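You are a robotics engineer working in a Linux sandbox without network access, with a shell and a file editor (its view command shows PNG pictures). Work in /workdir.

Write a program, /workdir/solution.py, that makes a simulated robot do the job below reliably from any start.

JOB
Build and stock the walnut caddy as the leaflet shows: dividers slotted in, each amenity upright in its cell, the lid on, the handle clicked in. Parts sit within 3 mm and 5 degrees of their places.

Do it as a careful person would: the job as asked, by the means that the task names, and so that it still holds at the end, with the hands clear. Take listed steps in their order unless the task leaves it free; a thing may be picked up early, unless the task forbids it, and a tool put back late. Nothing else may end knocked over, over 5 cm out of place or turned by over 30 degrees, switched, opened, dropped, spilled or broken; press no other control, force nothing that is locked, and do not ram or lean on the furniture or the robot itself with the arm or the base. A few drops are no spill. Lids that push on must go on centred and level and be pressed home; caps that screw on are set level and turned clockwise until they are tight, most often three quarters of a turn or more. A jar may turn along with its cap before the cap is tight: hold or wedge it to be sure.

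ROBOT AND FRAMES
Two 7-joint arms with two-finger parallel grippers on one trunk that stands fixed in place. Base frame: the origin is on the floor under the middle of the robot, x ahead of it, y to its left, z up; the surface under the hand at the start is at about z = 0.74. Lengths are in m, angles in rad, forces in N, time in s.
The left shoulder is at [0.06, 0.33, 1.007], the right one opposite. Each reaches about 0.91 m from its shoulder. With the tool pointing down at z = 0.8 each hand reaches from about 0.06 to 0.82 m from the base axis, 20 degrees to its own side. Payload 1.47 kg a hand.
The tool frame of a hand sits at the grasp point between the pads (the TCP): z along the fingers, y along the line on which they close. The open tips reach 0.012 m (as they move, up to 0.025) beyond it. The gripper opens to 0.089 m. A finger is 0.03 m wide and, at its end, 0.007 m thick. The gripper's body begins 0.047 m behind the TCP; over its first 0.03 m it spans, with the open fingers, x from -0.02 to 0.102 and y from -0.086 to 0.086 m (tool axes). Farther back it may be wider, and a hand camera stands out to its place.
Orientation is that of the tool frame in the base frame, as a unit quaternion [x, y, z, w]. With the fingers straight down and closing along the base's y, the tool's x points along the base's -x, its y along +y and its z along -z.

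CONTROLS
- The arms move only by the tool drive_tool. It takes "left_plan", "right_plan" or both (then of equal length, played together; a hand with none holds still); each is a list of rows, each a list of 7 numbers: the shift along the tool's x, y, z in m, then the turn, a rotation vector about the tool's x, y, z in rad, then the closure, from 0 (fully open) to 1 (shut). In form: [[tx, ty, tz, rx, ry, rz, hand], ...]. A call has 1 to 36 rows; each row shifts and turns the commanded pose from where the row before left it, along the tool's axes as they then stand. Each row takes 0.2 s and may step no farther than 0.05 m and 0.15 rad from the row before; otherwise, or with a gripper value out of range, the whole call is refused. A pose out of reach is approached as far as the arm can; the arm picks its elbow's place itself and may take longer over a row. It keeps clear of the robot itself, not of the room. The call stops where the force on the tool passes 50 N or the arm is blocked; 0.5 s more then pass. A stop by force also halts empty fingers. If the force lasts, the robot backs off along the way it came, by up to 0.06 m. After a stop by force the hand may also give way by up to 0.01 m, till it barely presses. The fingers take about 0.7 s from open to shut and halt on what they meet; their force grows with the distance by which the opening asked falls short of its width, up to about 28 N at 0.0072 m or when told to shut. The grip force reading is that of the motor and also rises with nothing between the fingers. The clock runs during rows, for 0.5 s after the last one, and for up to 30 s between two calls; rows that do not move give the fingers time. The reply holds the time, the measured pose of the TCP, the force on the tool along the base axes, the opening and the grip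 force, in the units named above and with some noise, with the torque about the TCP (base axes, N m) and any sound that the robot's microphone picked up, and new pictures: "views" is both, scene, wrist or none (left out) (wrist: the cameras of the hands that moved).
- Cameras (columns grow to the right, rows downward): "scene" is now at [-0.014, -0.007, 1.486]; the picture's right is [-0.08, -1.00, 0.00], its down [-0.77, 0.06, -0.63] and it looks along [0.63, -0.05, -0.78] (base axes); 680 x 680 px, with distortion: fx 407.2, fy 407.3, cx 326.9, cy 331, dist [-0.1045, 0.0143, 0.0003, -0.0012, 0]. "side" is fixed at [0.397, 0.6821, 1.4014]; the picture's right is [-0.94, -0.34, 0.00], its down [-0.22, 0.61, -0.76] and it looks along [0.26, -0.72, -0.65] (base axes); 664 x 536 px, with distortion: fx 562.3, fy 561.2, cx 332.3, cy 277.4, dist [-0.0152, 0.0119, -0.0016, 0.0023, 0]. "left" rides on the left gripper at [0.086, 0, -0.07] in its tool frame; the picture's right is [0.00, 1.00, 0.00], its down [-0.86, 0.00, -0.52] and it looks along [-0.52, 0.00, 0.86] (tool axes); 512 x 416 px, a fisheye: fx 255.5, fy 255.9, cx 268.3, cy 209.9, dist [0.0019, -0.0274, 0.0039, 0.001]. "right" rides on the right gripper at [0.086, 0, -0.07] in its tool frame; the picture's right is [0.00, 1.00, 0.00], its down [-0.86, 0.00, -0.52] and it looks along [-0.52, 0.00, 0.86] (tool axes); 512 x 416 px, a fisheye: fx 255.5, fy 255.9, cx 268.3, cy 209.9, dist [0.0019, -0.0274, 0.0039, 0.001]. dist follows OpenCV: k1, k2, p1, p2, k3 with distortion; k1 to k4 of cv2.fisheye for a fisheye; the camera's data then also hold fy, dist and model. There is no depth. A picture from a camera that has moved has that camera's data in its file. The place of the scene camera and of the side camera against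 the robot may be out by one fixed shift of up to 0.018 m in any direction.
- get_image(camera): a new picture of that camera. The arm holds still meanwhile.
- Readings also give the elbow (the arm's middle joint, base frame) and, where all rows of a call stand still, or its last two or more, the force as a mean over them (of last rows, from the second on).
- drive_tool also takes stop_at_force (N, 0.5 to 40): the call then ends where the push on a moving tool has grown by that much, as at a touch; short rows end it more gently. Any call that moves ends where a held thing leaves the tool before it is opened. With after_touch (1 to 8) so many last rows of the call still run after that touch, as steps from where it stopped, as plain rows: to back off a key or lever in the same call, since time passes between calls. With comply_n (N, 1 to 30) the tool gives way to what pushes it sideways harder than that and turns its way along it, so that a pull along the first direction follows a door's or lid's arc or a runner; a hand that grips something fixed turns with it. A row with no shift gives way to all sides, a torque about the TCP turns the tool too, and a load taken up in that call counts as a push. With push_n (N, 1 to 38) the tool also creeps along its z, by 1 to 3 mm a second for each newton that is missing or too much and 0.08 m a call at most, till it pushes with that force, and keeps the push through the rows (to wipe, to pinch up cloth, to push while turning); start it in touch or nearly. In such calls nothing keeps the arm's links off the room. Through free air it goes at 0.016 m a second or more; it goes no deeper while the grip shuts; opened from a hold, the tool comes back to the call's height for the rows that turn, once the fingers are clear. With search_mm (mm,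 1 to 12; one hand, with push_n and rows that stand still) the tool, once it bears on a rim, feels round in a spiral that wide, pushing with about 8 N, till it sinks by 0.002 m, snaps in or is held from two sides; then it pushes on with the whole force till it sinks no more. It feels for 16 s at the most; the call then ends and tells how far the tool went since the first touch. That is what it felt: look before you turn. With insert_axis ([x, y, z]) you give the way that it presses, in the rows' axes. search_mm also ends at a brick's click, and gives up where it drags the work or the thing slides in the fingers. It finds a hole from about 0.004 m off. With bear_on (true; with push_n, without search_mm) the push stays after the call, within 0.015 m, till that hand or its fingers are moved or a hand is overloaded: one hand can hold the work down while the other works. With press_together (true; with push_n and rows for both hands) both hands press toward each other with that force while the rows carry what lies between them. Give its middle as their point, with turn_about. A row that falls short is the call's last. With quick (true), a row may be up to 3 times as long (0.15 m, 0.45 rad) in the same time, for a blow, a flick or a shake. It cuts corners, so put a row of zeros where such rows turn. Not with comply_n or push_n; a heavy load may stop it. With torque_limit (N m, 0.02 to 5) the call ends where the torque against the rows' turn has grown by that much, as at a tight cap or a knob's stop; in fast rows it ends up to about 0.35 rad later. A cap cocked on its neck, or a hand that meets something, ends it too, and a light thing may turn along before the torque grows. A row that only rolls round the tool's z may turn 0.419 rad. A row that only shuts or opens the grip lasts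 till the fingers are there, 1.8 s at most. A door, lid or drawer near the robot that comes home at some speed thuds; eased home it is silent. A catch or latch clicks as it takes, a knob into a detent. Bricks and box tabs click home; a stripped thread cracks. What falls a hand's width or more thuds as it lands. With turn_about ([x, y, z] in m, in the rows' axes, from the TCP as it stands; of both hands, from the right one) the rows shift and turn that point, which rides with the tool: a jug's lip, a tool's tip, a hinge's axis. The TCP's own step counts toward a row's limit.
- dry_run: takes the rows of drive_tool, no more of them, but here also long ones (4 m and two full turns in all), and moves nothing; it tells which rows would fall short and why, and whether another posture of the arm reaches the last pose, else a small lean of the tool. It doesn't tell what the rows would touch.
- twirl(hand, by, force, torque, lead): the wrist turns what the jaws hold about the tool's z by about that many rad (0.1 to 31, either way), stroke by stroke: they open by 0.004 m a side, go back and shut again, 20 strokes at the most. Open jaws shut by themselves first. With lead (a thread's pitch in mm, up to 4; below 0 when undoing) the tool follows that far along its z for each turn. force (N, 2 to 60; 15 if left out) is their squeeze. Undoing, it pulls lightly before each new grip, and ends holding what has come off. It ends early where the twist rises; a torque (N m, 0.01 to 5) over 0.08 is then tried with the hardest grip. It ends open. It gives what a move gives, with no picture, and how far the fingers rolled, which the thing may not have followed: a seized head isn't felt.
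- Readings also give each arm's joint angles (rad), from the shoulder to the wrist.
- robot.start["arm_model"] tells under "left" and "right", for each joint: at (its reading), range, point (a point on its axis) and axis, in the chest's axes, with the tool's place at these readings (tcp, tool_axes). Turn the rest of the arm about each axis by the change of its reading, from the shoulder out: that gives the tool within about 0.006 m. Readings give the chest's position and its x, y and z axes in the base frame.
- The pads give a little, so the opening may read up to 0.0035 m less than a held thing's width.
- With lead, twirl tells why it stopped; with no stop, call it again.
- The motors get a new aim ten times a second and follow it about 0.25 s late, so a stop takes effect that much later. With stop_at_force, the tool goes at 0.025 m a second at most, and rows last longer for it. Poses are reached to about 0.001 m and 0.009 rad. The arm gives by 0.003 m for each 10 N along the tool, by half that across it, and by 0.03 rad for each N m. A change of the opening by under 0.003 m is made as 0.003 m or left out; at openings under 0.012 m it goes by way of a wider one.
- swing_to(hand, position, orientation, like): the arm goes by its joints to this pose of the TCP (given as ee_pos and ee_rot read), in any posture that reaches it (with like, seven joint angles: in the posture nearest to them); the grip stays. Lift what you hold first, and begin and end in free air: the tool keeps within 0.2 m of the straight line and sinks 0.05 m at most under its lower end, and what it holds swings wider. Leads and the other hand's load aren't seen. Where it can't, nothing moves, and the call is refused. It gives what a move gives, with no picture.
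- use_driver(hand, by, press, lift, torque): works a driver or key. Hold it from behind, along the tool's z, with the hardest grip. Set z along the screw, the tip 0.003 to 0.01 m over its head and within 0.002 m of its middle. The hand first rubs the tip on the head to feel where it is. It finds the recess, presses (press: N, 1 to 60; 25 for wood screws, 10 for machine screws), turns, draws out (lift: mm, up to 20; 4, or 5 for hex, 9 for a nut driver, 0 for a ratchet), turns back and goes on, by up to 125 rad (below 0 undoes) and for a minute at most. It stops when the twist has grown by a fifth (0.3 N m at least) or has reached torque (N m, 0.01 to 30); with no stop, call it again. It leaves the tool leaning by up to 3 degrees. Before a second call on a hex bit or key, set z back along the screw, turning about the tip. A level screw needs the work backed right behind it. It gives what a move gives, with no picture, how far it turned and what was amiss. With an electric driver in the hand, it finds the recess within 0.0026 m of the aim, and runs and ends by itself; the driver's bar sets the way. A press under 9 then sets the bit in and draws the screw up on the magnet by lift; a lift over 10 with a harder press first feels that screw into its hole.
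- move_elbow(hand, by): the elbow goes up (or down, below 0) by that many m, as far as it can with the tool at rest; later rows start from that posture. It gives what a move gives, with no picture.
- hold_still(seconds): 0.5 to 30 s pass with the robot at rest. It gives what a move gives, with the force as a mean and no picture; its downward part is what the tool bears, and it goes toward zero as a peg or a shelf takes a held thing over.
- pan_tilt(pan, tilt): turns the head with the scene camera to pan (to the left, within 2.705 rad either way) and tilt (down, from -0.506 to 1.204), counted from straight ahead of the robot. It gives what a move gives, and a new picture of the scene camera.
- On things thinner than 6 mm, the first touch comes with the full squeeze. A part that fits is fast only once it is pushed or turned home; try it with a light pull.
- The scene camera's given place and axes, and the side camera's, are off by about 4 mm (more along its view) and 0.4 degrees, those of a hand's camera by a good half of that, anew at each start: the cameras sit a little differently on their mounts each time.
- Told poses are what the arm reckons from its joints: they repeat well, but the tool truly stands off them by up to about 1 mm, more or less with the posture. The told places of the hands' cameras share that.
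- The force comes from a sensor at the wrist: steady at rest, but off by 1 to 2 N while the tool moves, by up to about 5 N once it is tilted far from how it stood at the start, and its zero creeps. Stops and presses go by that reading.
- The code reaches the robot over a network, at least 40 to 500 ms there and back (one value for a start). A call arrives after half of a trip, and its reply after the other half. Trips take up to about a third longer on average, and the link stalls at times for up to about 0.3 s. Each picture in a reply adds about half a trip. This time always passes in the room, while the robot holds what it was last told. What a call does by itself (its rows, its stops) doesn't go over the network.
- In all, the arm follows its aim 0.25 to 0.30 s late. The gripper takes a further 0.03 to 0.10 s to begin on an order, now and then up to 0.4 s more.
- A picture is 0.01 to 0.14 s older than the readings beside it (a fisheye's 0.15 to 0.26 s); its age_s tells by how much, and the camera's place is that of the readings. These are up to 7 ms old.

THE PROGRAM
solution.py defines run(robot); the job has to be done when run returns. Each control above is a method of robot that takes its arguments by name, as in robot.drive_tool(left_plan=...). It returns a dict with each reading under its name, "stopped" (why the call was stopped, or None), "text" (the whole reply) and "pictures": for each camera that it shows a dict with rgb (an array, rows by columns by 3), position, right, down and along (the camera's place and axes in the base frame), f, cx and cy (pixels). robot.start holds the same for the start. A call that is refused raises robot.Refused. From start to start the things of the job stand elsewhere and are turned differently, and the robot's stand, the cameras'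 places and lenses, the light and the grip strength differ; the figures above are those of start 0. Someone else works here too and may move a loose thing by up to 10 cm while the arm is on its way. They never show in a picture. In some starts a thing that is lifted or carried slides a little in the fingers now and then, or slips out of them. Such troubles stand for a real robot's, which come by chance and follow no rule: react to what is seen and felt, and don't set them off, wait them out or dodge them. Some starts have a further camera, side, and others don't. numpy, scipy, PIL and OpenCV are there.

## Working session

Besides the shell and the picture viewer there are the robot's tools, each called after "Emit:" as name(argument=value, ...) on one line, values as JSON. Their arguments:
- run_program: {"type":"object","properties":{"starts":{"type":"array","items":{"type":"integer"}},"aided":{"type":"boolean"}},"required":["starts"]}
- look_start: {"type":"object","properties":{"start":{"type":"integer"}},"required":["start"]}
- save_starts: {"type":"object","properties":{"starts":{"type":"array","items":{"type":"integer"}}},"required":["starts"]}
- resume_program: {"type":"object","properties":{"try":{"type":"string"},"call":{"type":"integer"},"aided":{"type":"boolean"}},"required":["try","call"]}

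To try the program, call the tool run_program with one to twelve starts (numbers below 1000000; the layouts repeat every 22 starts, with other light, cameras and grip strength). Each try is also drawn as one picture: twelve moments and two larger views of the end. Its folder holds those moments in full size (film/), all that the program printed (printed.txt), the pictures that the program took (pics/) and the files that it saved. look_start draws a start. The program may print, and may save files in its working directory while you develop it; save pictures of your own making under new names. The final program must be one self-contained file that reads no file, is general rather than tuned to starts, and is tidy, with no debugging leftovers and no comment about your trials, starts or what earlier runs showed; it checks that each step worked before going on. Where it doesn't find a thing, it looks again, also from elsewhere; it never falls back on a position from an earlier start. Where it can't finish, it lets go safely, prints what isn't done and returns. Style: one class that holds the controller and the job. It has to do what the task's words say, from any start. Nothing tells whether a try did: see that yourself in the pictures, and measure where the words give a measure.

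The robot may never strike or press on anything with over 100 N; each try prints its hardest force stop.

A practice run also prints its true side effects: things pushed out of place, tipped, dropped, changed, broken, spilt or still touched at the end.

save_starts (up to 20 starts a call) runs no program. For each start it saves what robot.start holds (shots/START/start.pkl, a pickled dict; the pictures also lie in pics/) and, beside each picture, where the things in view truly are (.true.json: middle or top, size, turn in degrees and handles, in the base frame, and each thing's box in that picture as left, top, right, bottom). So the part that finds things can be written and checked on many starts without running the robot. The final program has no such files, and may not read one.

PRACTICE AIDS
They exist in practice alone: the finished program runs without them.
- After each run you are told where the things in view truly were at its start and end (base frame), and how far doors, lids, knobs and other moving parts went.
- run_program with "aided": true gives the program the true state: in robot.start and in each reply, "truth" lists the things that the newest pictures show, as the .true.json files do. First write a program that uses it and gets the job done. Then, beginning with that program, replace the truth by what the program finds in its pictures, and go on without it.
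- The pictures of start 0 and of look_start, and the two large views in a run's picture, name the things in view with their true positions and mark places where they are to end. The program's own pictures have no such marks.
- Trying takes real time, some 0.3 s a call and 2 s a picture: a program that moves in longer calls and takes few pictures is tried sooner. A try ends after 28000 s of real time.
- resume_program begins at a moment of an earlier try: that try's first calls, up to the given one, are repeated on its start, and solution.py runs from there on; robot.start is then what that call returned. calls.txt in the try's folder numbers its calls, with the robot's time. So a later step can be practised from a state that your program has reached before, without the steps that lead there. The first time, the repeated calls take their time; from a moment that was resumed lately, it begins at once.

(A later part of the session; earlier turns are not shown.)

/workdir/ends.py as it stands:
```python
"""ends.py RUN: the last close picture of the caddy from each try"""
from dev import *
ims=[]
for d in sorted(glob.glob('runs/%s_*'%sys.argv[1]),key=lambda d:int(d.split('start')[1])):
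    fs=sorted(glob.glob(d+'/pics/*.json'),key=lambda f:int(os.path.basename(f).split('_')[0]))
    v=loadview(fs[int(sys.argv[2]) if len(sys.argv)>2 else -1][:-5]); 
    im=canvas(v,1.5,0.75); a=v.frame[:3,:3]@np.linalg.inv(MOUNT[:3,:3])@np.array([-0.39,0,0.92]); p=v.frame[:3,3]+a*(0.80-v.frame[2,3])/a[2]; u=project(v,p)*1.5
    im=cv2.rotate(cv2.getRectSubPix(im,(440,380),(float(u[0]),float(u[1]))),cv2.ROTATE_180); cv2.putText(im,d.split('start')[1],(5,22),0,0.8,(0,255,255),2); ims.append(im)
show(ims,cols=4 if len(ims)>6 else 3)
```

Emit:
run_program(starts=[142,143,144,145,146,147,148,149,150,151,152,153], aided=false)

```text
start 142: the program ran to its end; ended at 882 s after 422 calls; force stops 0; side effects: none; picture: runs/033_start142/film.png
truly, at the start (base frame, m): long divider middle [0.68, 0.035, 0.767], turned -90.0 degrees; long divider middle [0.718, 0.035, 0.767], turned -90.0 degrees; short divider middle [0.605, 0.345, 0.767], turned 0.0 degrees; short divider middle [0.605, 0.3, 0.767], turned 0.0 degrees; short divider middle [0.605, 0.255, 0.767], turned 0.0 degrees; mouth rinse middle [0.748, -0.377, 0.756], turned 178.0 degrees; hair balm middle [0.713, -0.129, 0.798], turned -79.0 degrees; bath foam middle [0.673, -0.301, 0.798], turned -173.0 degrees; hand cream middle [0.731, -0.2, 0.798], turned -65.0 degrees; sewing kit carton middle [0.579, -0.298, 0.785], turned 82.0 degrees; shoe sponge carton middle [0.667, -0.19, 0.785], turned 138.0 degrees; cotton buds carton middle [0.569, -0.2, 0.785], turned -87.0 degrees; shaving foam carton middle [0.65, -0.128, 0.785], turned -82.0 degrees; face scrub pot middle [0.515, -0.248, 0.775], turned 178.0 degrees; body butter pot middle [0.477, -0.115, 0.775], turned -10.0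 degrees; foot soak pot middle [0.569, -0.128, 0.775], turned -90.0 degrees
truly, at the end (base frame, m): long divider middle [0.532, 0.055, 0.777], turned -90.0 degrees; long divider middle [0.584, 0.055, 0.777], turned -90.0 degrees; short divider middle [0.558, 0.108, 0.777], turned 0.0 degrees; short divider middle [0.558, 0.055, 0.777], turned 0.0 degrees; short divider middle [0.558, 0.004, 0.777], turned 0.0 degrees; mouth rinse middle [0.611, 0.135, 0.808], turned -54.0 degrees; hair balm middle [0.612, 0.081, 0.808], turned -63.0 degrees; bath foam middle [0.61, 0.028, 0.808], turned -143.0 degrees; hand cream middle [0.611, -0.023, 0.808], turned -50.0 degrees; sewing kit carton middle [0.559, 0.133, 0.795], turned 180.0 degrees; shoe sponge carton middle [0.558, 0.081, 0.795], turned 180.0 degrees; cotton buds carton middle [0.558, 0.03, 0.795], turned -90.0 degrees; shaving foam carton middle [0.558, -0.024, 0.795], turned -90.0 degrees; face scrub pot middle [0.507, 0.134, 0.785], turned -152.0 degrees; body butter pot middle [0.506, 0.081, 0.785], turned 5.0 degrees; foot soak pot middle [0.507, 0.029, 0.785], turned -76.0 degrees
The caddy is built and stocked.
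tries [1, 1, 1, 1, 1, 1, 1, 1, 1, 1, 1, 1, 1, 1, 1, 1, 1, 1, 1]

start 143: the program ran to its end; ended at 1201 s after 498 calls; force stops 0; side effects: none; picture: runs/033_start143/film.png
truly, at the start (base frame, m): long divider middle [0.68, -0.065, 0.767], turned -90.0 degrees; long divider middle [0.718, -0.065, 0.767], turned -90.0 degrees; short divider middle [0.605, 0.245, 0.767], turned 0.0 degrees; short divider middle [0.605, 0.2, 0.767], turned 0.0 degrees; short divider middle [0.605, 0.155, 0.767], turned 0.0 degrees; mouth rinse middle [0.715, -0.399, 0.798], turned -91.0 degrees; hair balm middle [0.697, 0.108, 0.798], turned 180.0 degrees; bath foam middle [0.65, -0.372, 0.798], turned -80.0 degrees; hand cream middle [0.731, -0.3, 0.798], turned -65.0 degrees; sewing kit carton middle [0.569, -0.372, 0.785], turned -97.0 degrees; shoe sponge carton middle [0.642, -0.292, 0.785], turned -106.0 degrees; cotton buds carton middle [0.569, -0.3, 0.785], turned -87.0 degrees; shaving foam carton middle [0.721, -0.229, 0.785], turned 83.0 degrees; face scrub pot middle [0.413, -0.365, 0.763], turned 67.0 degrees; body butter pot middle [0.394, -0.201, 0.763], turned -94.0 degrees; foot soak pot middle [0.569, -0.228, 0.775], turned -90.0 degrees
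truly, at the end (base frame, m): long divider middle [0.532, -0.045, 0.777], turned -90.0 degrees; long divider middle [0.584, -0.045, 0.777], turned -90.0 degrees; short divider middle [0.559, 0.007, 0.777], turned 0.0 degrees; short divider middle [0.559, -0.045, 0.777], turned 0.0 degrees; short divider middle [0.558, -0.097, 0.777], turned 0.0 degrees; mouth rinse middle [0.61, 0.033, 0.808], turned -47.0 degrees; hair balm middle [0.61, -0.019, 0.808], turned 180.0 degrees; bath foam middle [0.611, -0.071, 0.808], turned -50.0 degrees; hand cream middle [0.612, -0.123, 0.808], turned -49.0 degrees; sewing kit carton middle [0.558, 0.033, 0.795], turned 0.0 degrees; shoe sponge carton middle [0.559, -0.019, 0.795], turned -90.0 degrees; cotton buds carton middle [0.559, -0.071, 0.795], turned -90.0 degrees; shaving foam carton middle [0.558, -0.122, 0.795], turned 90.0 degrees; face scrub pot middle [0.507, 0.034, 0.785], turned 113.0 degrees; body butter pot middle [0.506, -0.019, 0.785], turned -79.0 degrees; foot soak pot middle [0.505, -0.071, 0.785], turned -77.0 degrees
The caddy is built and stocked.
tries [1, 1, 1, 1, 1, 1, 1, 1, 1, 1, 1, 1, 1, 1, 1, 1, 1, 4, 1]

start 144: the program ran to its end; ended at 1497 s after 627 calls; force stops 0; side effects: none; picture: runs/033_start144/film.png
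truly, at the start (base frame, m): long divider middle [0.68, 0.035, 0.767], turned -90.0 degrees; long divider middle [0.718, 0.035, 0.767], turned -90.0 degrees; short divider middle [0.605, 0.345, 0.767], turned 0.0 degrees; short divider middle [0.605, 0.3, 0.767], turned 0.0 degrees; short divider middle [0.605, 0.255, 0.767], turned 0.0 degrees; mouth rinse middle [0.702, -0.295, 0.798], turned 171.0 degrees; hair balm middle [0.705, -0.127, 0.798], turned -6.0 degrees; bath foam middle [0.646, -0.379, 0.756], turned -174.0 degrees; hand cream middle [0.843, -0.203, 0.756], turned 89.0 degrees; sewing kit carton middle [0.569, -0.272, 0.785], turned -97.0 degrees; shoe sponge carton middle [0.65, -0.2, 0.785], turned -92.0 degrees; cotton buds carton middle [0.569, -0.2, 0.785], turned -87.0 degrees; shaving foam carton middle [0.634, -0.111, 0.785], turned -106.0 degrees; face scrub pot middle [0.403, -0.282, 0.759], turned 97.0 degrees; body butter pot middle [0.384, -0.182, 0.763], turned -35.0 degrees; foot soak pot middle [0.56, -0.111, 0.775], turned 66.0 degrees
truly, at the end (base frame, m): long divider middle [0.532, 0.055, 0.777], turned -90.0 degrees; long divider middle [0.584, 0.055, 0.777], turned -90.0 degrees; short divider middle [0.558, 0.108, 0.777], turned 0.0 degrees; short divider middle [0.558, 0.055, 0.777], turned 0.0 degrees; short divider middle [0.558, 0.003, 0.777], turned 0.0 degrees; mouth rinse middle [0.609, 0.134, 0.808], turned -158.0 degrees; hair balm middle [0.611, 0.081, 0.808], turned 11.0 degrees; bath foam middle [0.61, 0.03, 0.808], turned -144.0 degrees; hand cream middle [0.61, -0.022, 0.808], turned -113.0 degrees; sewing kit carton middle [0.557, 0.132, 0.795], turned 0.0 degrees; shoe sponge carton middle [0.557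, 0.082, 0.795], turned -90.0 degrees; cotton buds carton middle [0.557, 0.03, 0.795], turned -90.0 degrees; shaving foam carton middle [0.558, -0.023, 0.795], turned -90.0 degrees; face scrub pot middle [0.506, 0.133, 0.785], turned -128.0 degrees; body butter pot middle [0.506, 0.08, 0.785], turned -6.0 degrees; foot soak pot middle [0.506, 0.029, 0.785], turned 81.0 degrees
The caddy is built and stocked.
tries [1, 1, 1, 1, 1, 1, 2, 1, 4, 2, 2, 1, 1, 2, 3, 1, 1, 1, 1]

start 145: the program ran to its end; ended at 1316 s after 566 calls; force stops 0; side effects: none; picture: runs/033_start145/film.png
truly, at the start (base frame, m): long divider middle [0.68, 0.035, 0.767], turned -90.0 degrees; long divider middle [0.718, 0.035, 0.767], turned -90.0 degrees; short divider middle [0.605, 0.345, 0.767], turned 0.0 degrees; short divider middle [0.605, 0.3, 0.767], turned 0.0 degrees; short divider middle [0.605, 0.255, 0.767], turned 0.0 degrees; mouth rinse middle [0.704, -0.36, 0.756], turned 1.0 degrees; hair balm middle [0.731, -0.128, 0.798], turned -95.0 degrees; bath foam middle [0.629, -0.357, 0.756], turned -4.0 degrees; hand cream middle [0.752, -0.214, 0.798], turned 108.0 degrees; sewing kit carton middle [0.575, -0.256, 0.785], turned -68.0 degrees; shoe sponge carton middle [0.652, -0.236, 0.785], turned 150.0 degrees; cotton buds carton middle [0.569, -0.2, 0.785], turned -87.0 degrees; shaving foam carton middle [0.65, -0.128, 0.785], turned -82.0 degrees; face scrub pot middle [0.552, -0.35, 0.758], turned -176.0 degrees; body butter pot middle [0.4, -0.247, 0.763], turned 120.0 degrees; foot soak pot middle [0.569, -0.128, 0.775], turned -90.0 degrees
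truly, at the end (base frame, m): long divider middle [0.532, 0.055, 0.777], turned -90.0 degrees; long divider middle [0.584, 0.055, 0.777], turned -90.0 degrees; short divider middle [0.558, 0.107, 0.777], turned 0.0 degrees; short divider middle [0.558, 0.055, 0.777], turned 0.0 degrees; short divider middle [0.558, 0.003, 0.777], turned 0.0 degrees; mouth rinse middle [0.611, 0.134, 0.808], turned 10.0 degrees; hair balm middle [0.611, 0.081, 0.808], turned -65.0 degrees; bath foam middle [0.61, 0.03, 0.808], turned 173.0 degrees; hand cream middle [0.611, -0.022, 0.808], turned 123.0 degrees; sewing kit carton middle [0.558, 0.133, 0.795], turned 0.0 degrees; shoe sponge carton middle [0.559, 0.081, 0.795], turned -180.0 degrees; cotton buds carton middle [0.557, 0.029, 0.795], turned -90.0 degrees; shaving foam carton middle [0.558, -0.022, 0.795], turned 0.0 degrees; face scrub pot middle [0.506, 0.133, 0.785], turned -68.0 degrees; body butter pot middle [0.506, 0.081, 0.785], turned 148.0 degrees; foot soak pot middle [0.506, 0.03, 0.785], turned -76.0 degrees
The caddy is built and stocked.
tries [4, 1, 1, 1, 1, 1, 1, 1, 1, 1, 1, 1, 2, 1, 2, 1, 1, 1, 1]

start 146: the program ran to its end; ended at 1070 s after 477 calls; force stops 0; side effects: none; picture: runs/033_start146/film.png
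truly, at the start (base frame, m): long divider middle [0.73, 0.135, 0.767], turned -90.0 degrees; long divider middle [0.768, 0.135, 0.767], turned -90.0 degrees; short divider middle [0.655, 0.445, 0.767], turned 0.0 degrees; short divider middle [0.655, 0.4, 0.767], turned 0.0 degrees; short divider middle [0.655, 0.355, 0.767], turned 0.0 degrees; mouth rinse middle [0.744, -0.277, 0.756], turned -3.0 degrees; hair balm middle [0.781, -0.028, 0.798], turned -95.0 degrees; bath foam middle [0.686, -0.262, 0.756], turned -177.0 degrees; hand cream middle [0.872, -0.124, 0.757], turned 92.0 degrees; sewing kit carton middle [0.619, -0.172, 0.785], turned -97.0 degrees; shoe sponge carton middle [0.687, -0.117, 0.785], turned -159.0 degrees; cotton buds carton middle [0.619, -0.1, 0.785], turned -87.0 degrees; shaving foam carton middle [0.698, -0.017, 0.785], turned -71.0 degrees; face scrub pot middle [0.443, -0.114, 0.763], turned 12.0 degrees; body butter pot middle [0.518, -0.192, 0.775], turned 10.0 degrees; foot soak pot middle [0.619, -0.028, 0.775], turned -90.0 degrees
truly, at the end (base frame, m): long divider middle [0.582, 0.155, 0.777], turned -90.0 degrees; long divider middle [0.634, 0.155, 0.777], turned -90.0 degrees; short divider middle [0.608, 0.207, 0.777], turned 0.0 degrees; short divider middle [0.608, 0.155, 0.777], turned 0.0 degrees; short divider middle [0.608, 0.103, 0.777], turned 0.0 degrees; mouth rinse middle [0.661, 0.232, 0.808], turned 128.0 degrees; hair balm middle [0.659, 0.182, 0.808], turned -79.0 degrees; bath foam middle [0.659, 0.128, 0.808], turned -143.0 degrees; hand cream middle [0.661, 0.076, 0.808], turned 137.0 degrees; sewing kit carton middle [0.608, 0.233, 0.795], turned -90.0 degrees; shoe sponge carton middle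 [0.608, 0.181, 0.795], turned -180.0 degrees; cotton buds carton middle [0.608, 0.129, 0.795], turned -90.0 degrees; shaving foam carton middle [0.608, 0.076, 0.795], turned -90.0 degrees; face scrub pot middle [0.556, 0.233, 0.785], turned 42.0 degrees; body butter pot middle [0.557, 0.18, 0.785], turned 40.0 degrees; foot soak pot middle [0.557, 0.129, 0.785], turned -76.0 degrees
The caddy is built and stocked.
tries [1, 1, 1, 1, 1, 3, 1, 1, 2, 1, 1, 1, 1, 1, 1, 1, 1, 1, 1]

start 147: the program ran to its end; ended at 1177 s after 512 calls; force stops 0; side effects: none; picture: runs/033_start147/film.png
truly, at the start (base frame, m): long divider middle [0.73, 0.085, 0.767], turned -90.0 degrees; long divider middle [0.768, 0.085, 0.767], turned -90.0 degrees; short divider middle [0.655, 0.395, 0.767], turned 0.0 degrees; short divider middle [0.655, 0.35, 0.767], turned 0.0 degrees; short divider middle [0.655, 0.305, 0.767], turned 0.0 degrees; mouth rinse middle [0.879, -0.219, 0.756], turned 90.0 degrees; hair balm middle [0.788, -0.056, 0.798], turned -136.0 degrees; bath foam middle [0.676, -0.239, 0.798], turned -131.0 degrees; hand cream middle [0.757, -0.165, 0.798], turned -10.0 degrees; sewing kit carton middle [0.619, -0.222, 0.785], turned -97.0 degrees; shoe sponge carton middle [0.7, -0.15, 0.785], turned -92.0 degrees; cotton buds carton middle [0.619, -0.15, 0.785], turned -87.0 degrees; shaving foam carton middle [0.67, -0.079, 0.785], turned -138.0 degrees; face scrub pot middle [0.458, -0.262, 0.763], turned 176.0 degrees; body butter pot middle [0.448, -0.139, 0.763], turned 177.0 degrees; foot soak pot middle [0.755, -0.248, 0.775], turned 145.0 degrees
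truly, at the end (base frame, m): long divider middle [0.582, 0.105, 0.777], turned -90.0 degrees; long divider middle [0.634, 0.105, 0.777], turned -90.0 degrees; short divider middle [0.608, 0.158, 0.777], turned 0.0 degrees; short divider middle [0.608, 0.105, 0.777], turned 0.0 degrees; short divider middle [0.608, 0.053, 0.777], turned 0.0 degrees; mouth rinse middle [0.661, 0.183, 0.808], turned -157.0 degrees; hair balm middle [0.661, 0.131, 0.808], turned -118.0 degrees; bath foam middle [0.661, 0.079, 0.808], turned -100.0 degrees; hand cream middle [0.66, 0.027, 0.808], turned 5.0 degrees; sewing kit carton middle [0.609, 0.183, 0.795], turned 0.0 degrees; shoe sponge carton middle [0.608, 0.13, 0.795], turned -90.0 degrees; cotton buds carton middle [0.609, 0.079, 0.795], turned -90.0 degrees; shaving foam carton middle [0.608, 0.028, 0.795], turned -180.0 degrees; face scrub pot middle [0.557, 0.184, 0.785], turned -154.0 degrees; body butter pot middle [0.557, 0.132, 0.785], turned -153.0 degrees; foot soak pot middle [0.556, 0.08, 0.785], turned 174.0 degrees
The caddy is built and stocked.
tries [1, 1, 2, 1, 1, 3, 1, 1, 1, 1, 1, 1, 1, 1, 1, 2, 1, 1, 1]

start 148: the program ran to its end; ended at 1526 s after 603 calls; force stops 0; side effects: none; picture: runs/033_start148/film.png
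truly, at the start (base frame, m): long divider middle [0.68, 0.035, 0.767], turned -90.0 degrees; long divider middle [0.718, 0.035, 0.767], turned -90.0 degrees; short divider middle [0.605, 0.345, 0.767], turned 0.0 degrees; short divider middle [0.605, 0.3, 0.767], turned 0.0 degrees; short divider middle [0.605, 0.255, 0.767], turned 0.0 degrees; mouth rinse middle [0.825, -0.249, 0.757], turned 90.0 degrees; hair balm middle [0.742, -0.105, 0.798], turned -107.0 degrees; bath foam middle [0.65, -0.272, 0.798], turned -80.0 degrees; hand cream middle [0.708, -0.199, 0.798], turned -35.0 degrees; sewing kit carton middle [0.712, -0.287, 0.785], turned -93.0 degrees; shoe sponge carton middle [0.65, -0.2, 0.785], turned -92.0 degrees; cotton buds carton middle [0.569, -0.2, 0.785], turned -87.0 degrees; shaving foam carton middle [0.65, -0.128, 0.785], turned -82.0 degrees; face scrub pot middle [0.41, -0.266, 0.758], turned 100.0 degrees; body butter pot middle [0.392, -0.21, 0.763], turned -175.0 degrees; foot soak pot middle [0.58, -0.262, 0.775], turned -128.0 degrees
truly, at the end (base frame, m): long divider middle [0.532, 0.055, 0.777], turned -90.0 degrees; long divider middle [0.584, 0.055, 0.777], turned -90.0 degrees; short divider middle [0.558, 0.107, 0.777], turned 0.0 degrees; short divider middle [0.559, 0.055, 0.777], turned 0.0 degrees; short divider middle [0.558, 0.003, 0.777], turned 0.0 degrees; mouth rinse middle [0.61, 0.133, 0.808], turned 109.0 degrees; hair balm middle [0.611, 0.081, 0.808], turned -92.0 degrees; bath foam middle [0.61, 0.028, 0.808], turned -49.0 degrees; hand cream middle [0.611, -0.023, 0.808], turned -20.0 degrees; sewing kit carton middle [0.558, 0.133, 0.795], turned 0.0 degrees; shoe sponge carton middle [0.558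, 0.081, 0.795], turned -89.0 degrees; cotton buds carton middle [0.559, 0.029, 0.795], turned -90.0 degrees; shaving foam carton middle [0.559, -0.022, 0.795], turned -90.0 degrees; face scrub pot middle [0.506, 0.133, 0.785], turned -72.0 degrees; body butter pot middle [0.506, 0.08, 0.785], turned -146.0 degrees; foot soak pot middle [0.508, 0.029, 0.785], turned -102.0 degrees
The caddy is built and stocked.
tries [1, 2, 1, 1, 1, 3, 1, 1, 1, 1, 1, 1, 1, 2, 3, 1, 2, 5, 1]

start 149: the program ran to its end; ended at 1299 s after 606 calls; force stops 0; side effects: none; picture: runs/033_start149/film.png
truly, at the start (base frame, m): long divider middle [0.68, 0.035, 0.767], turned -90.0 degrees; long divider middle [0.718, 0.035, 0.767], turned -90.0 degrees; short divider middle [0.605, 0.345, 0.767], turned 0.0 degrees; short divider middle [0.605, 0.3, 0.767], turned 0.0 degrees; short divider middle [0.605, 0.255, 0.767], turned 0.0 degrees; mouth rinse middle [0.699, -0.276, 0.798], turned -86.0 degrees; hair balm middle [0.724, -0.135, 0.798], turned 71.0 degrees; bath foam middle [0.636, -0.298, 0.798], turned 118.0 degrees; hand cream middle [0.731, -0.2, 0.798], turned -65.0 degrees; sewing kit carton middle [0.569, -0.272, 0.785], turned -97.0 degrees; shoe sponge carton middle [0.823, -0.295, 0.758], turned -19.0 degrees; cotton buds carton middle [0.569, -0.2, 0.785], turned -87.0 degrees; shaving foam carton middle [0.65, -0.128, 0.785], turned -82.0 degrees; face scrub pot middle [0.499, -0.234, 0.775], turned -172.0 degrees; body butter pot middle [0.501, -0.36, 0.758], turned -178.0 degrees; foot soak pot middle [0.569, -0.128, 0.775], turned -90.0 degrees
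truly, at the end (base frame, m): long divider middle [0.531, 0.056, 0.777], turned -90.0 degrees; long divider middle [0.583, 0.055, 0.777], turned -90.0 degrees; short divider middle [0.557, 0.107, 0.777], turned 0.0 degrees; short divider middle [0.557, 0.056, 0.777], turned 0.0 degrees; short divider middle [0.557, 0.004, 0.777], turned 0.0 degrees; mouth rinse middle [0.609, 0.132, 0.808], turned -57.0 degrees; hair balm middle [0.61, 0.081, 0.808], turned 101.0 degrees; bath foam middle [0.608, 0.029, 0.808], turned 146.0 degrees; hand cream middle [0.61, -0.023, 0.808], turned -50.0 degrees; sewing kit carton middle [0.558, 0.132, 0.795], turned 0.0 degrees; shoe sponge carton middle [0.557, 0.083, 0.795], turned -90.0 degrees; cotton buds carton middle [0.558, 0.029, 0.795], turned -90.0 degrees; shaving foam carton middle [0.557, -0.022, 0.795], turned -90.0 degrees; face scrub pot middle [0.506, 0.134, 0.785], turned -144.0 degrees; body butter pot middle [0.505, 0.081, 0.785], turned -117.0 degrees; foot soak pot middle [0.505, 0.03, 0.785], turned -77.0 degrees
The caddy is built and stocked.
tries [1, 1, 1, 1, 1, 1, 1, 2, 1, 1, 5, 1, 1, 1, 1, 2, 1, 2, 1]

start 150: the program ran to its end; ended at 1076 s after 480 calls; force stops 0; side effects: none; picture: runs/033_start150/film.png
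truly, at the start (base frame, m): long divider middle [0.68, 0.035, 0.767], turned -90.0 degrees; long divider middle [0.718, 0.035, 0.767], turned -90.0 degrees; short divider middle [0.605, 0.345, 0.767], turned 0.0 degrees; short divider middle [0.605, 0.3, 0.767], turned 0.0 degrees; short divider middle [0.605, 0.255, 0.767], turned 0.0 degrees; mouth rinse middle [0.824, -0.306, 0.756], turned 91.0 degrees; hair balm middle [0.717, -0.119, 0.798], turned 171.0 degrees; bath foam middle [0.65, -0.272, 0.798], turned -80.0 degrees; hand cream middle [0.731, -0.2, 0.798], turned -65.0 degrees; sewing kit carton middle [0.569, -0.272, 0.785], turned -97.0 degrees; shoe sponge carton middle [0.65, -0.2, 0.785], turned -92.0 degrees; cotton buds carton middle [0.595, -0.2, 0.785], turned 14.0 degrees; shaving foam carton middle [0.65, -0.128, 0.785], turned -82.0 degrees; face scrub pot middle [0.421, -0.225, 0.763], turned -158.0 degrees; body butter pot middle [0.414, -0.158, 0.763], turned -121.0 degrees; foot soak pot middle [0.569, -0.128, 0.775], turned -90.0 degrees
truly, at the end (base frame, m): long divider middle [0.532, 0.055, 0.777], turned -90.0 degrees; long divider middle [0.584, 0.055, 0.777], turned -90.0 degrees; short divider middle [0.558, 0.107, 0.777], turned 0.0 degrees; short divider middle [0.558, 0.055, 0.777], turned 0.0 degrees; short divider middle [0.558, 0.003, 0.777], turned 0.0 degrees; mouth rinse middle [0.61, 0.132, 0.808], turned 98.0 degrees; hair balm middle [0.61, 0.082, 0.808], turned -174.0 degrees; bath foam middle [0.61, 0.03, 0.808], turned -50.0 degrees; hand cream middle [0.611, -0.022, 0.808], turned -50.0 degrees; sewing kit carton middle [0.558, 0.132, 0.795], turned 0.0 degrees; shoe sponge carton middle [0.558, 0.081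, 0.795], turned 0.0 degrees; cotton buds carton middle [0.558, 0.028, 0.795], turned 0.0 degrees; shaving foam carton middle [0.558, -0.023, 0.795], turned -90.0 degrees; face scrub pot middle [0.506, 0.133, 0.785], turned -128.0 degrees; body butter pot middle [0.506, 0.081, 0.785], turned -106.0 degrees; foot soak pot middle [0.507, 0.028, 0.785], turned -75.0 degrees
The caddy is built and stocked.
tries [1, 1, 1, 1, 1, 2, 1, 1, 1, 1, 1, 1, 1, 2, 1, 1, 1, 1, 1]

start 151: the program ran to its end; ended at 1172 s after 554 calls; force stops 0; side effects: none; picture: runs/033_start151/film.png
truly, at the start (base frame, m): long divider middle [0.68, 0.085, 0.767], turned -90.0 degrees; long divider middle [0.718, 0.085, 0.767], turned -90.0 degrees; short divider middle [0.605, 0.395, 0.767], turned 0.0 degrees; short divider middle [0.605, 0.35, 0.767], turned 0.0 degrees; short divider middle [0.605, 0.305, 0.767], turned 0.0 degrees; mouth rinse middle [0.766, -0.244, 0.798], turned -139.0 degrees; hair balm middle [0.731, -0.078, 0.798], turned -95.0 degrees; bath foam middle [0.671, -0.217, 0.798], turned 7.0 degrees; hand cream middle [0.844, -0.166, 0.757], turned 90.0 degrees; sewing kit carton middle [0.6, -0.243, 0.785], turned -91.0 degrees; shoe sponge carton middle [0.674, -0.156, 0.785], turned 99.0 degrees; cotton buds carton middle [0.616, -0.141, 0.785], turned 25.0 degrees; shaving foam carton middle [0.624, -0.054, 0.785], turned 5.0 degrees; face scrub pot middle [0.404, -0.224, 0.758], turned -95.0 degrees; body butter pot middle [0.469, -0.069, 0.775], turned -100.0 degrees; foot soak pot middle [0.569, -0.078, 0.775], turned -90.0 degrees
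truly, at the end (base frame, m): long divider middle [0.532, 0.105, 0.777], turned -90.0 degrees; long divider middle [0.584, 0.105, 0.777], turned -90.0 degrees; short divider middle [0.558, 0.158, 0.777], turned 0.0 degrees; short divider middle [0.558, 0.105, 0.777], turned 0.0 degrees; short divider middle [0.558, 0.053, 0.777], turned 0.0 degrees; mouth rinse middle [0.61, 0.184, 0.808], turned -92.0 degrees; hair balm middle [0.61, 0.131, 0.808], turned -80.0 degrees; bath foam middle [0.61, 0.08, 0.808], turned 37.0 degrees; hand cream middle [0.61, 0.027, 0.808], turned 115.0 degrees; sewing kit carton middle [0.559, 0.183, 0.795], turned 0.0 degrees; shoe sponge carton middle [0.558, 0.132, 0.795], turned 180.0 degrees; cotton buds carton middle [0.557, 0.079, 0.795], turned 0.0 degrees; shaving foam carton middle [0.558, 0.027, 0.795], turned 0.0 degrees; face scrub pot middle [0.505, 0.183, 0.785], turned -48.0 degrees; body butter pot middle [0.507, 0.131, 0.785], turned -84.0 degrees; foot soak pot middle [0.506, 0.08, 0.785], turned -77.0 degrees
The caddy is built and stocked.
tries [1, 1, 1, 1, 1, 2, 1, 1, 2, 1, 1, 1, 1, 1, 3, 1, 1, 1, 1]

start 152: the program ran to its end; ended at 5139 s after 2329 calls; force stops 0; side effects: none; picture: runs/033_start152/film.png
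truly, at the start (base frame, m): long divider middle [0.68, -0.015, 0.767], turned -90.0 degrees; long divider middle [0.718, -0.015, 0.767], turned -90.0 degrees; short divider middle [0.605, 0.295, 0.767], turned 0.0 degrees; short divider middle [0.605, 0.25, 0.767], turned 0.0 degrees; short divider middle [0.605, 0.205, 0.767], turned 0.0 degrees; mouth rinse middle [0.764, -0.321, 0.798], turned -56.0 degrees; hair balm middle [0.734, -0.166, 0.798], turned 85.0 degrees; bath foam middle [0.638, -0.339, 0.798], turned 54.0 degrees; hand cream middle [0.702, -0.263, 0.798], turned 13.0 degrees; sewing kit carton middle [0.569, -0.322, 0.785], turned -97.0 degrees; shoe sponge carton middle [0.624, -0.263, 0.785], turned -172.0 degrees; cotton buds carton middle [0.569, -0.25, 0.785], turned -87.0 degrees; shaving foam carton middle [0.65, -0.178, 0.785], turned -82.0 degrees; face scrub pot middle [0.493, -0.392, 0.758], turned 177.0 degrees; body butter pot middle [0.392, -0.3, 0.763], turned 71.0 degrees; foot soak pot middle [0.569, -0.178, 0.775], turned -90.0 degrees
truly, at the end (base frame, m): long divider middle [0.512, 0.007, 0.777], turned -97.0 degrees; long divider middle [0.353, 0.037, 0.755], turned -99.0 degrees; short divider middle [0.604, 0.294, 0.767], turned -1.0 degrees; short divider middle [0.604, 0.249, 0.767], turned -1.0 degrees; short divider middle [0.574, 0.022, 0.777], turned -96.0 degrees; mouth rinse middle [0.819, -0.299, 0.756], turned -85.0 degrees; hair balm middle [0.727, -0.169, 0.798], turned 84.0 degrees; bath foam middle [0.63, -0.341, 0.798], turned 53.0 degrees; hand cream middle [0.694, -0.265, 0.798], turned 12.0 degrees; sewing kit carton middle [0.562, -0.323, 0.785], turned -98.0 degrees; shoe sponge carton middle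 [0.617, -0.265, 0.785], turned -173.0 degrees; cotton buds carton middle [0.563, -0.251, 0.785], turned -88.0 degrees; shaving foam carton middle [0.643, -0.18, 0.785], turned -82.0 degrees; face scrub pot middle [0.493, -0.392, 0.758], turned 177.0 degrees; body butter pot middle [0.392, -0.3, 0.763], turned 71.0 degrees; foot soak pot middle [0.563, -0.179, 0.775], turned -91.0 degrees
Stopped: the short divider won't go to its place
Not done: short divider, short divider, short divider, mouth rinse, hair balm, bath foam, hand cream, sewing kit, shoe sponge, cotton buds, shaving foam, cream jar, face scrub, body butter, foot soak, lid, handle
tries [1, 1, 24, 0, 0, 0, 0, 0, 0, 0, 0, 0, 0, 0, 0, 0, 0, 0, 0]

start 153: the program ran to its end; ended at 1078 s after 467 calls; force stops 0; side effects: none; picture: runs/033_start153/film.png
truly, at the start (base frame, m): long divider middle [0.68, 0.085, 0.767], turned -90.0 degrees; long divider middle [0.718, 0.085, 0.767], turned -90.0 degrees; short divider middle [0.605, 0.395, 0.767], turned 0.0 degrees; short divider middle [0.605, 0.35, 0.767], turned 0.0 degrees; short divider middle [0.605, 0.305, 0.767], turned 0.0 degrees; mouth rinse middle [0.761, -0.239, 0.798], turned 27.0 degrees; hair balm middle [0.71, -0.07, 0.798], turned -130.0 degrees; bath foam middle [0.65, -0.222, 0.798], turned -80.0 degrees; hand cream middle [0.744, -0.157, 0.798], turned 72.0 degrees; sewing kit carton middle [0.569, -0.222, 0.785], turned -97.0 degrees; shoe sponge carton middle [0.655, -0.14, 0.785], turned -146.0 degrees; cotton buds carton middle [0.569, -0.15, 0.785], turned -87.0 degrees; shaving foam carton middle [0.637, -0.056, 0.785], turned -85.0 degrees; face scrub pot middle [0.403, -0.076, 0.759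], turned 89.0 degrees; body butter pot middle [0.393, -0.147, 0.763], turned -64.0 degrees; foot soak pot middle [0.569, -0.078, 0.775], turned -90.0 degrees
truly, at the end (base frame, m): long divider middle [0.533, 0.105, 0.777], turned -90.0 degrees; long divider middle [0.585, 0.105, 0.777], turned -90.0 degrees; short divider middle [0.559, 0.157, 0.777], turned 0.0 degrees; short divider middle [0.559, 0.105, 0.777], turned 0.0 degrees; short divider middle [0.559, 0.053, 0.777], turned 0.0 degrees; mouth rinse middle [0.609, 0.183, 0.808], turned 71.0 degrees; hair balm middle [0.609, 0.131, 0.808], turned -115.0 degrees; bath foam middle [0.61, 0.078, 0.808], turned -50.0 degrees; hand cream middle [0.61, 0.027, 0.808], turned 87.0 degrees; sewing kit carton middle [0.557, 0.183, 0.795], turned 0.0 degrees; shoe sponge carton middle [0.558, 0.131, 0.795], turned -90.0 degrees; cotton buds carton middle [0.558, 0.08, 0.795], turned -90.0 degrees; shaving foam carton middle [0.558, 0.028, 0.795], turned -90.0 degrees; face scrub pot middle [0.505, 0.183, 0.785], turned 29.0 degrees; body butter pot middle [0.506, 0.131, 0.785], turned -53.0 degrees; foot soak pot middle [0.506, 0.079, 0.785], turned -76.0 degrees
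The caddy is built and stocked.
tries [1, 1, 1, 1, 1, 1, 1, 1, 2, 1, 1, 1, 1, 1, 2, 1, 1, 1, 1]
```

```bash
cd /workdir && python mkfinal.py; python ends.py 033; cat th.sh; grep -v "^  #\|   tray" runs/033_start152/log.txt | sed -n '/mark stock/,$p' | cut -c1-150 | head -90
```

```text
lines 2112 classes 1
undefined trouble 2106
unused local palette row
#!/bin/sh
# th.sh run from-regex [to-regex]: plans, finds and troubles
sed -n "/$2/,/${3:-== end}/p" runs/$1/log.txt | grep -E '^ plan|^ relay|DROP|NO PLAN|missing|REFUSED|out of reach|left the tool|passed|   find|blocked|^== mark [^d]|GAVE|FAILED|marks|grip|   in |thud'${X:+"|$X"} | sed -E 's/ az -?[0-9]+//; s/e\[[^]]*\]//; s/F \[.*gap/gap/; s/long divider/LD/; s/short divider/SD/; s/0\.([0-9]{3})[0-9]/.\1/g; s/([0-9]\.[0-9]{2})[0-9]+/\1/g; s/^ +//; s/ +/ /g; s/ (drive|hand out of reach, approached as far as the arm can)//' | cut -c1-${W:-130} | uniq | head -${N:-60}
== mark stock call 55 t96 cpu 126
   find mouth rinse 3 [0.7638 -0.3216 0.7523] tilt 0.1 az 55 yaw -0.0 1.21
   find bath foam 3 [0.6378 -0.3394 0.7520] tilt 0.1 az 58 yaw -0.0 1.17
   find face scrub 3 [0.4942 -0.4161 0.7595] tilt 87.7 az 94 yaw -86.9 1.13
   marks 0.8965543 2.5381038
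   misfit long divider 149.5 0.1
 plan long divider home r (sl0 w2.0 r13.2)>(sl0 w2.2 r12.7) c0.3 g22
   track long divider [0.6801 -0.0153 0.7524] tilt 0.1 az -114 yaw 89.9 1.19 moved [-0.1  0.2  0. ]
   grip 0.004 25.6 [ 0.3  0.1 -0.1] [ 0.2592 -0.5334 -0.4308]
   load left 2 shift [0.2 0.6 0.7] turn [-0.5  0.1 -0. ] [1.19 1.2 ]
   tipping 0 -0.02
   slot 0 1 [ 0.5  0.5 -0.3]
   track long divider [0.5320 0.0050 0.7618] tilt 0.2 az 163 yaw -90.1 1.18 moved [-0.7 -0.2  0. ]
   misfit long divider 0.5 0.2
== mark long divider call 115 t276 cpu 136
   misfit long divider 205.9 89.9
 plan long divider home l (sl0 w3.4 r3.9)>(sl0 w2.1 r12.7) c0.4 g7
   track long divider [0.6297 0.2053 0.7519] tilt 0.0 az -71 yaw 0.0 0.79 moved [-1.4  0.1 -0. ]
   grip 0.004 25.7 [0.2 1.5 0.5] [ 0.8025 -1.0374  1.4459]
   load right 2 shift [ 0.5 -1.5  0.3] turn [0.2 0.3 0.1] [0.73 0.71]
   tipping 0 0.01
   slot 0 1 [ 1.7 -0.4 -0.8]
   track long divider [0.5844 0.0041 0.7619] tilt 0.2 az 107 yaw 90.1 0.8 moved [-1.3 -0.8  0. ]
   misfit long divider 0.6 0.2
== mark long divider call 143 t343 cpu 138
   misfit short divider 170.3 89.9
 plan short divider home r (sl15 w2.0 r9.1)>(sl15 w3.7 r4.3) c1.7 g22
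   track short divider [0.7178 0.0112 0.7521] tilt 0.1 az 93 yaw 90.1 1.14 moved [-0.4  0.1  0. ]
   grip 0.004 25.7 [ 0.7  0.  -0.2] [-0.2095 -0.2064  0.7531]
   load left 1 shift [1.4 0.2 0.1] turn [-0.2 -0.5  0.1] [0.94 0.93]
   slot 0 1 [ 0.7  0.1 35. ]
   slot 0 -1 [-0.6  0.5 31.8]
   slot 1 1 [ 1.1 -1.3 34.5]
   slot -1 -1 [-0.5  0.9 32. ]
   slot 1 -1 [-0.5 -0.9 31.9]
   slot -1 1 [ 1.9  0.8 35. ]
   load left 1 shift [-0.3  0.3  0.1] turn [-0.2 -0.6  0.2] [0.93 0.93]
   slot 0 1 [ 0.7 -0.1 34.7]
   slot 0 -1 [ 0.4  0.3 30. ]
   slot 1 1 [ 1.8 -1.2 35. ]
   slot -1 -1 [-0.9  1.1 31.6]
   slot 1 -1 [-0.8 -0.9 31.3]
   slot -1 1 [ 1.7  1.8 35. ]
   load left 1 shift [-0.1  0.1  0.5] turn [-0.1 -0.4  0.2] [0.93 0.93]
   slot 0 1 [ 0.8 -1.  35. ]
   slot 0 -1 [-0.5  0.5 31.7]
   slot 1 1 [ 0.9 -1.4 35.2]
   slot -1 -1 [-1.2  1.4 31.1]
   slot 1 -1 [ 2.2 -0.7 29.6]
   slot -1 1 [ 1.9  0.7 35.5]
   in [0. 0. 0.] [ 0.5  0.1 11.5]
   in [1. 0. 0.] [ 1.1 -0.1 11.5]
   in [-1.  0.  0.] [-1.7 -0.1 11.4]
   in [0.5 0.9 0. ] [ 0.7  1.5 11.4]
   in [-0.5 -0.9  0. ] [-0.5 -1.  11.6]
   in [-0.5  0.9  0. ] [ 0.   0.6 11.3]
   in [ 0.5 -0.9  0. ] [ 0.6 -0.6 11.2]
   find short divider 3 [0.7173 -0.0433 0.7584] tilt 4.0 az -100 yaw 90.6 1.07
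   marks 0.64623356 5.597186
   misfit short divider 158.9 176.7
 plan short divider aside r (sl4 w1.9 r13.1)>(sl26 w2.6 r5.0) c4.1 g22
   track short divider [0.7175 -0.0440 0.7883] tilt 4.0 az 79 yaw 90.5 DOWN 1.08 moved [0.5 1.3 0. ]
   grip 0.0212 27.9 [-4.2 -1.   2.1] [-0.0471 -0.0513 -4.18  ]
   find short divider 3 [0.5768 0.0286 0.7623] tilt 0.0 az -143 yaw 86.4 0.77
   find short divider 3 [0.4937 0.0230 0.7746] tilt 45.1 az -3 yaw 87.2 DOWN 0.81
   marks 7.8857512 None
   misfit short divider 89.2 147.6
 NO PLAN short divider
   find short divider 3 [0.4913 0.0388 0.7506] tilt 0.0 az 73 yaw 87.2 0.83
   find short divider 3 [0.4911 -0.0249 0.7947] tilt 89.6 az -3 yaw 87.2 0.89
   marks 9.357977 0.23278594
   misfit short divider 59.2 118.6
 plan short divider relay r (sl0 w5.3 r3.5)>(sl45 w3.5 r30.0) c2.2 g22
   track short divider [0.4914 -0.0225 0.7947] tilt 89.8 az -3 yaw 87.3 0.97 moved [ 0.2  2.5 -0.1]
   grip 0.03 28.0 [ 0.1 -0.2  0. ] [ 0.0206  0.4162 -3.1855]
 relay l (sl45 w3.5 r8.2)>(sl0 w3.8 r9.1) c1.8 g22
   load left 1 shift [-0.6 -0.2 -0. ] turn [-0.1 -1.1  0.1] [1.07 1.06]
   grip 0.004 26.1 [1.3 0.8 1.4] [-0.0587  0.2036 -0.2101]
   load right 2 shift [ 1.4  1.2 -0.5] turn [0.2 0.3 0.2] [0.83 0.83]
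   slot 0 1 [ 1.4  0.3 35.6]
   slot 0 -1 [-0.3 -0.4 34.6]
   slot 1 1 [ 0.4 -0.9 34.4]
   slot -1 -1 [-0.5  1.1 34.7]
   slot 1 -1 [-1.4 -1.1 32.1]
   slot -1 1 [ 1.6  1.  35.3]
   load right 2 shift [ 1.7 -2.   1.2] turn [ 0.1 -0.4 -0.7] [0.82 0.81]
   slot 0 1 [ 1.3  0.  34.6]
   slot 0 -1 [ 0.1 -0.6 29.6]
   slot 1 1 [ 2.4 -0.5 35.5]
   slot -1 -1 [ 0.1  0.5 29.9]
```

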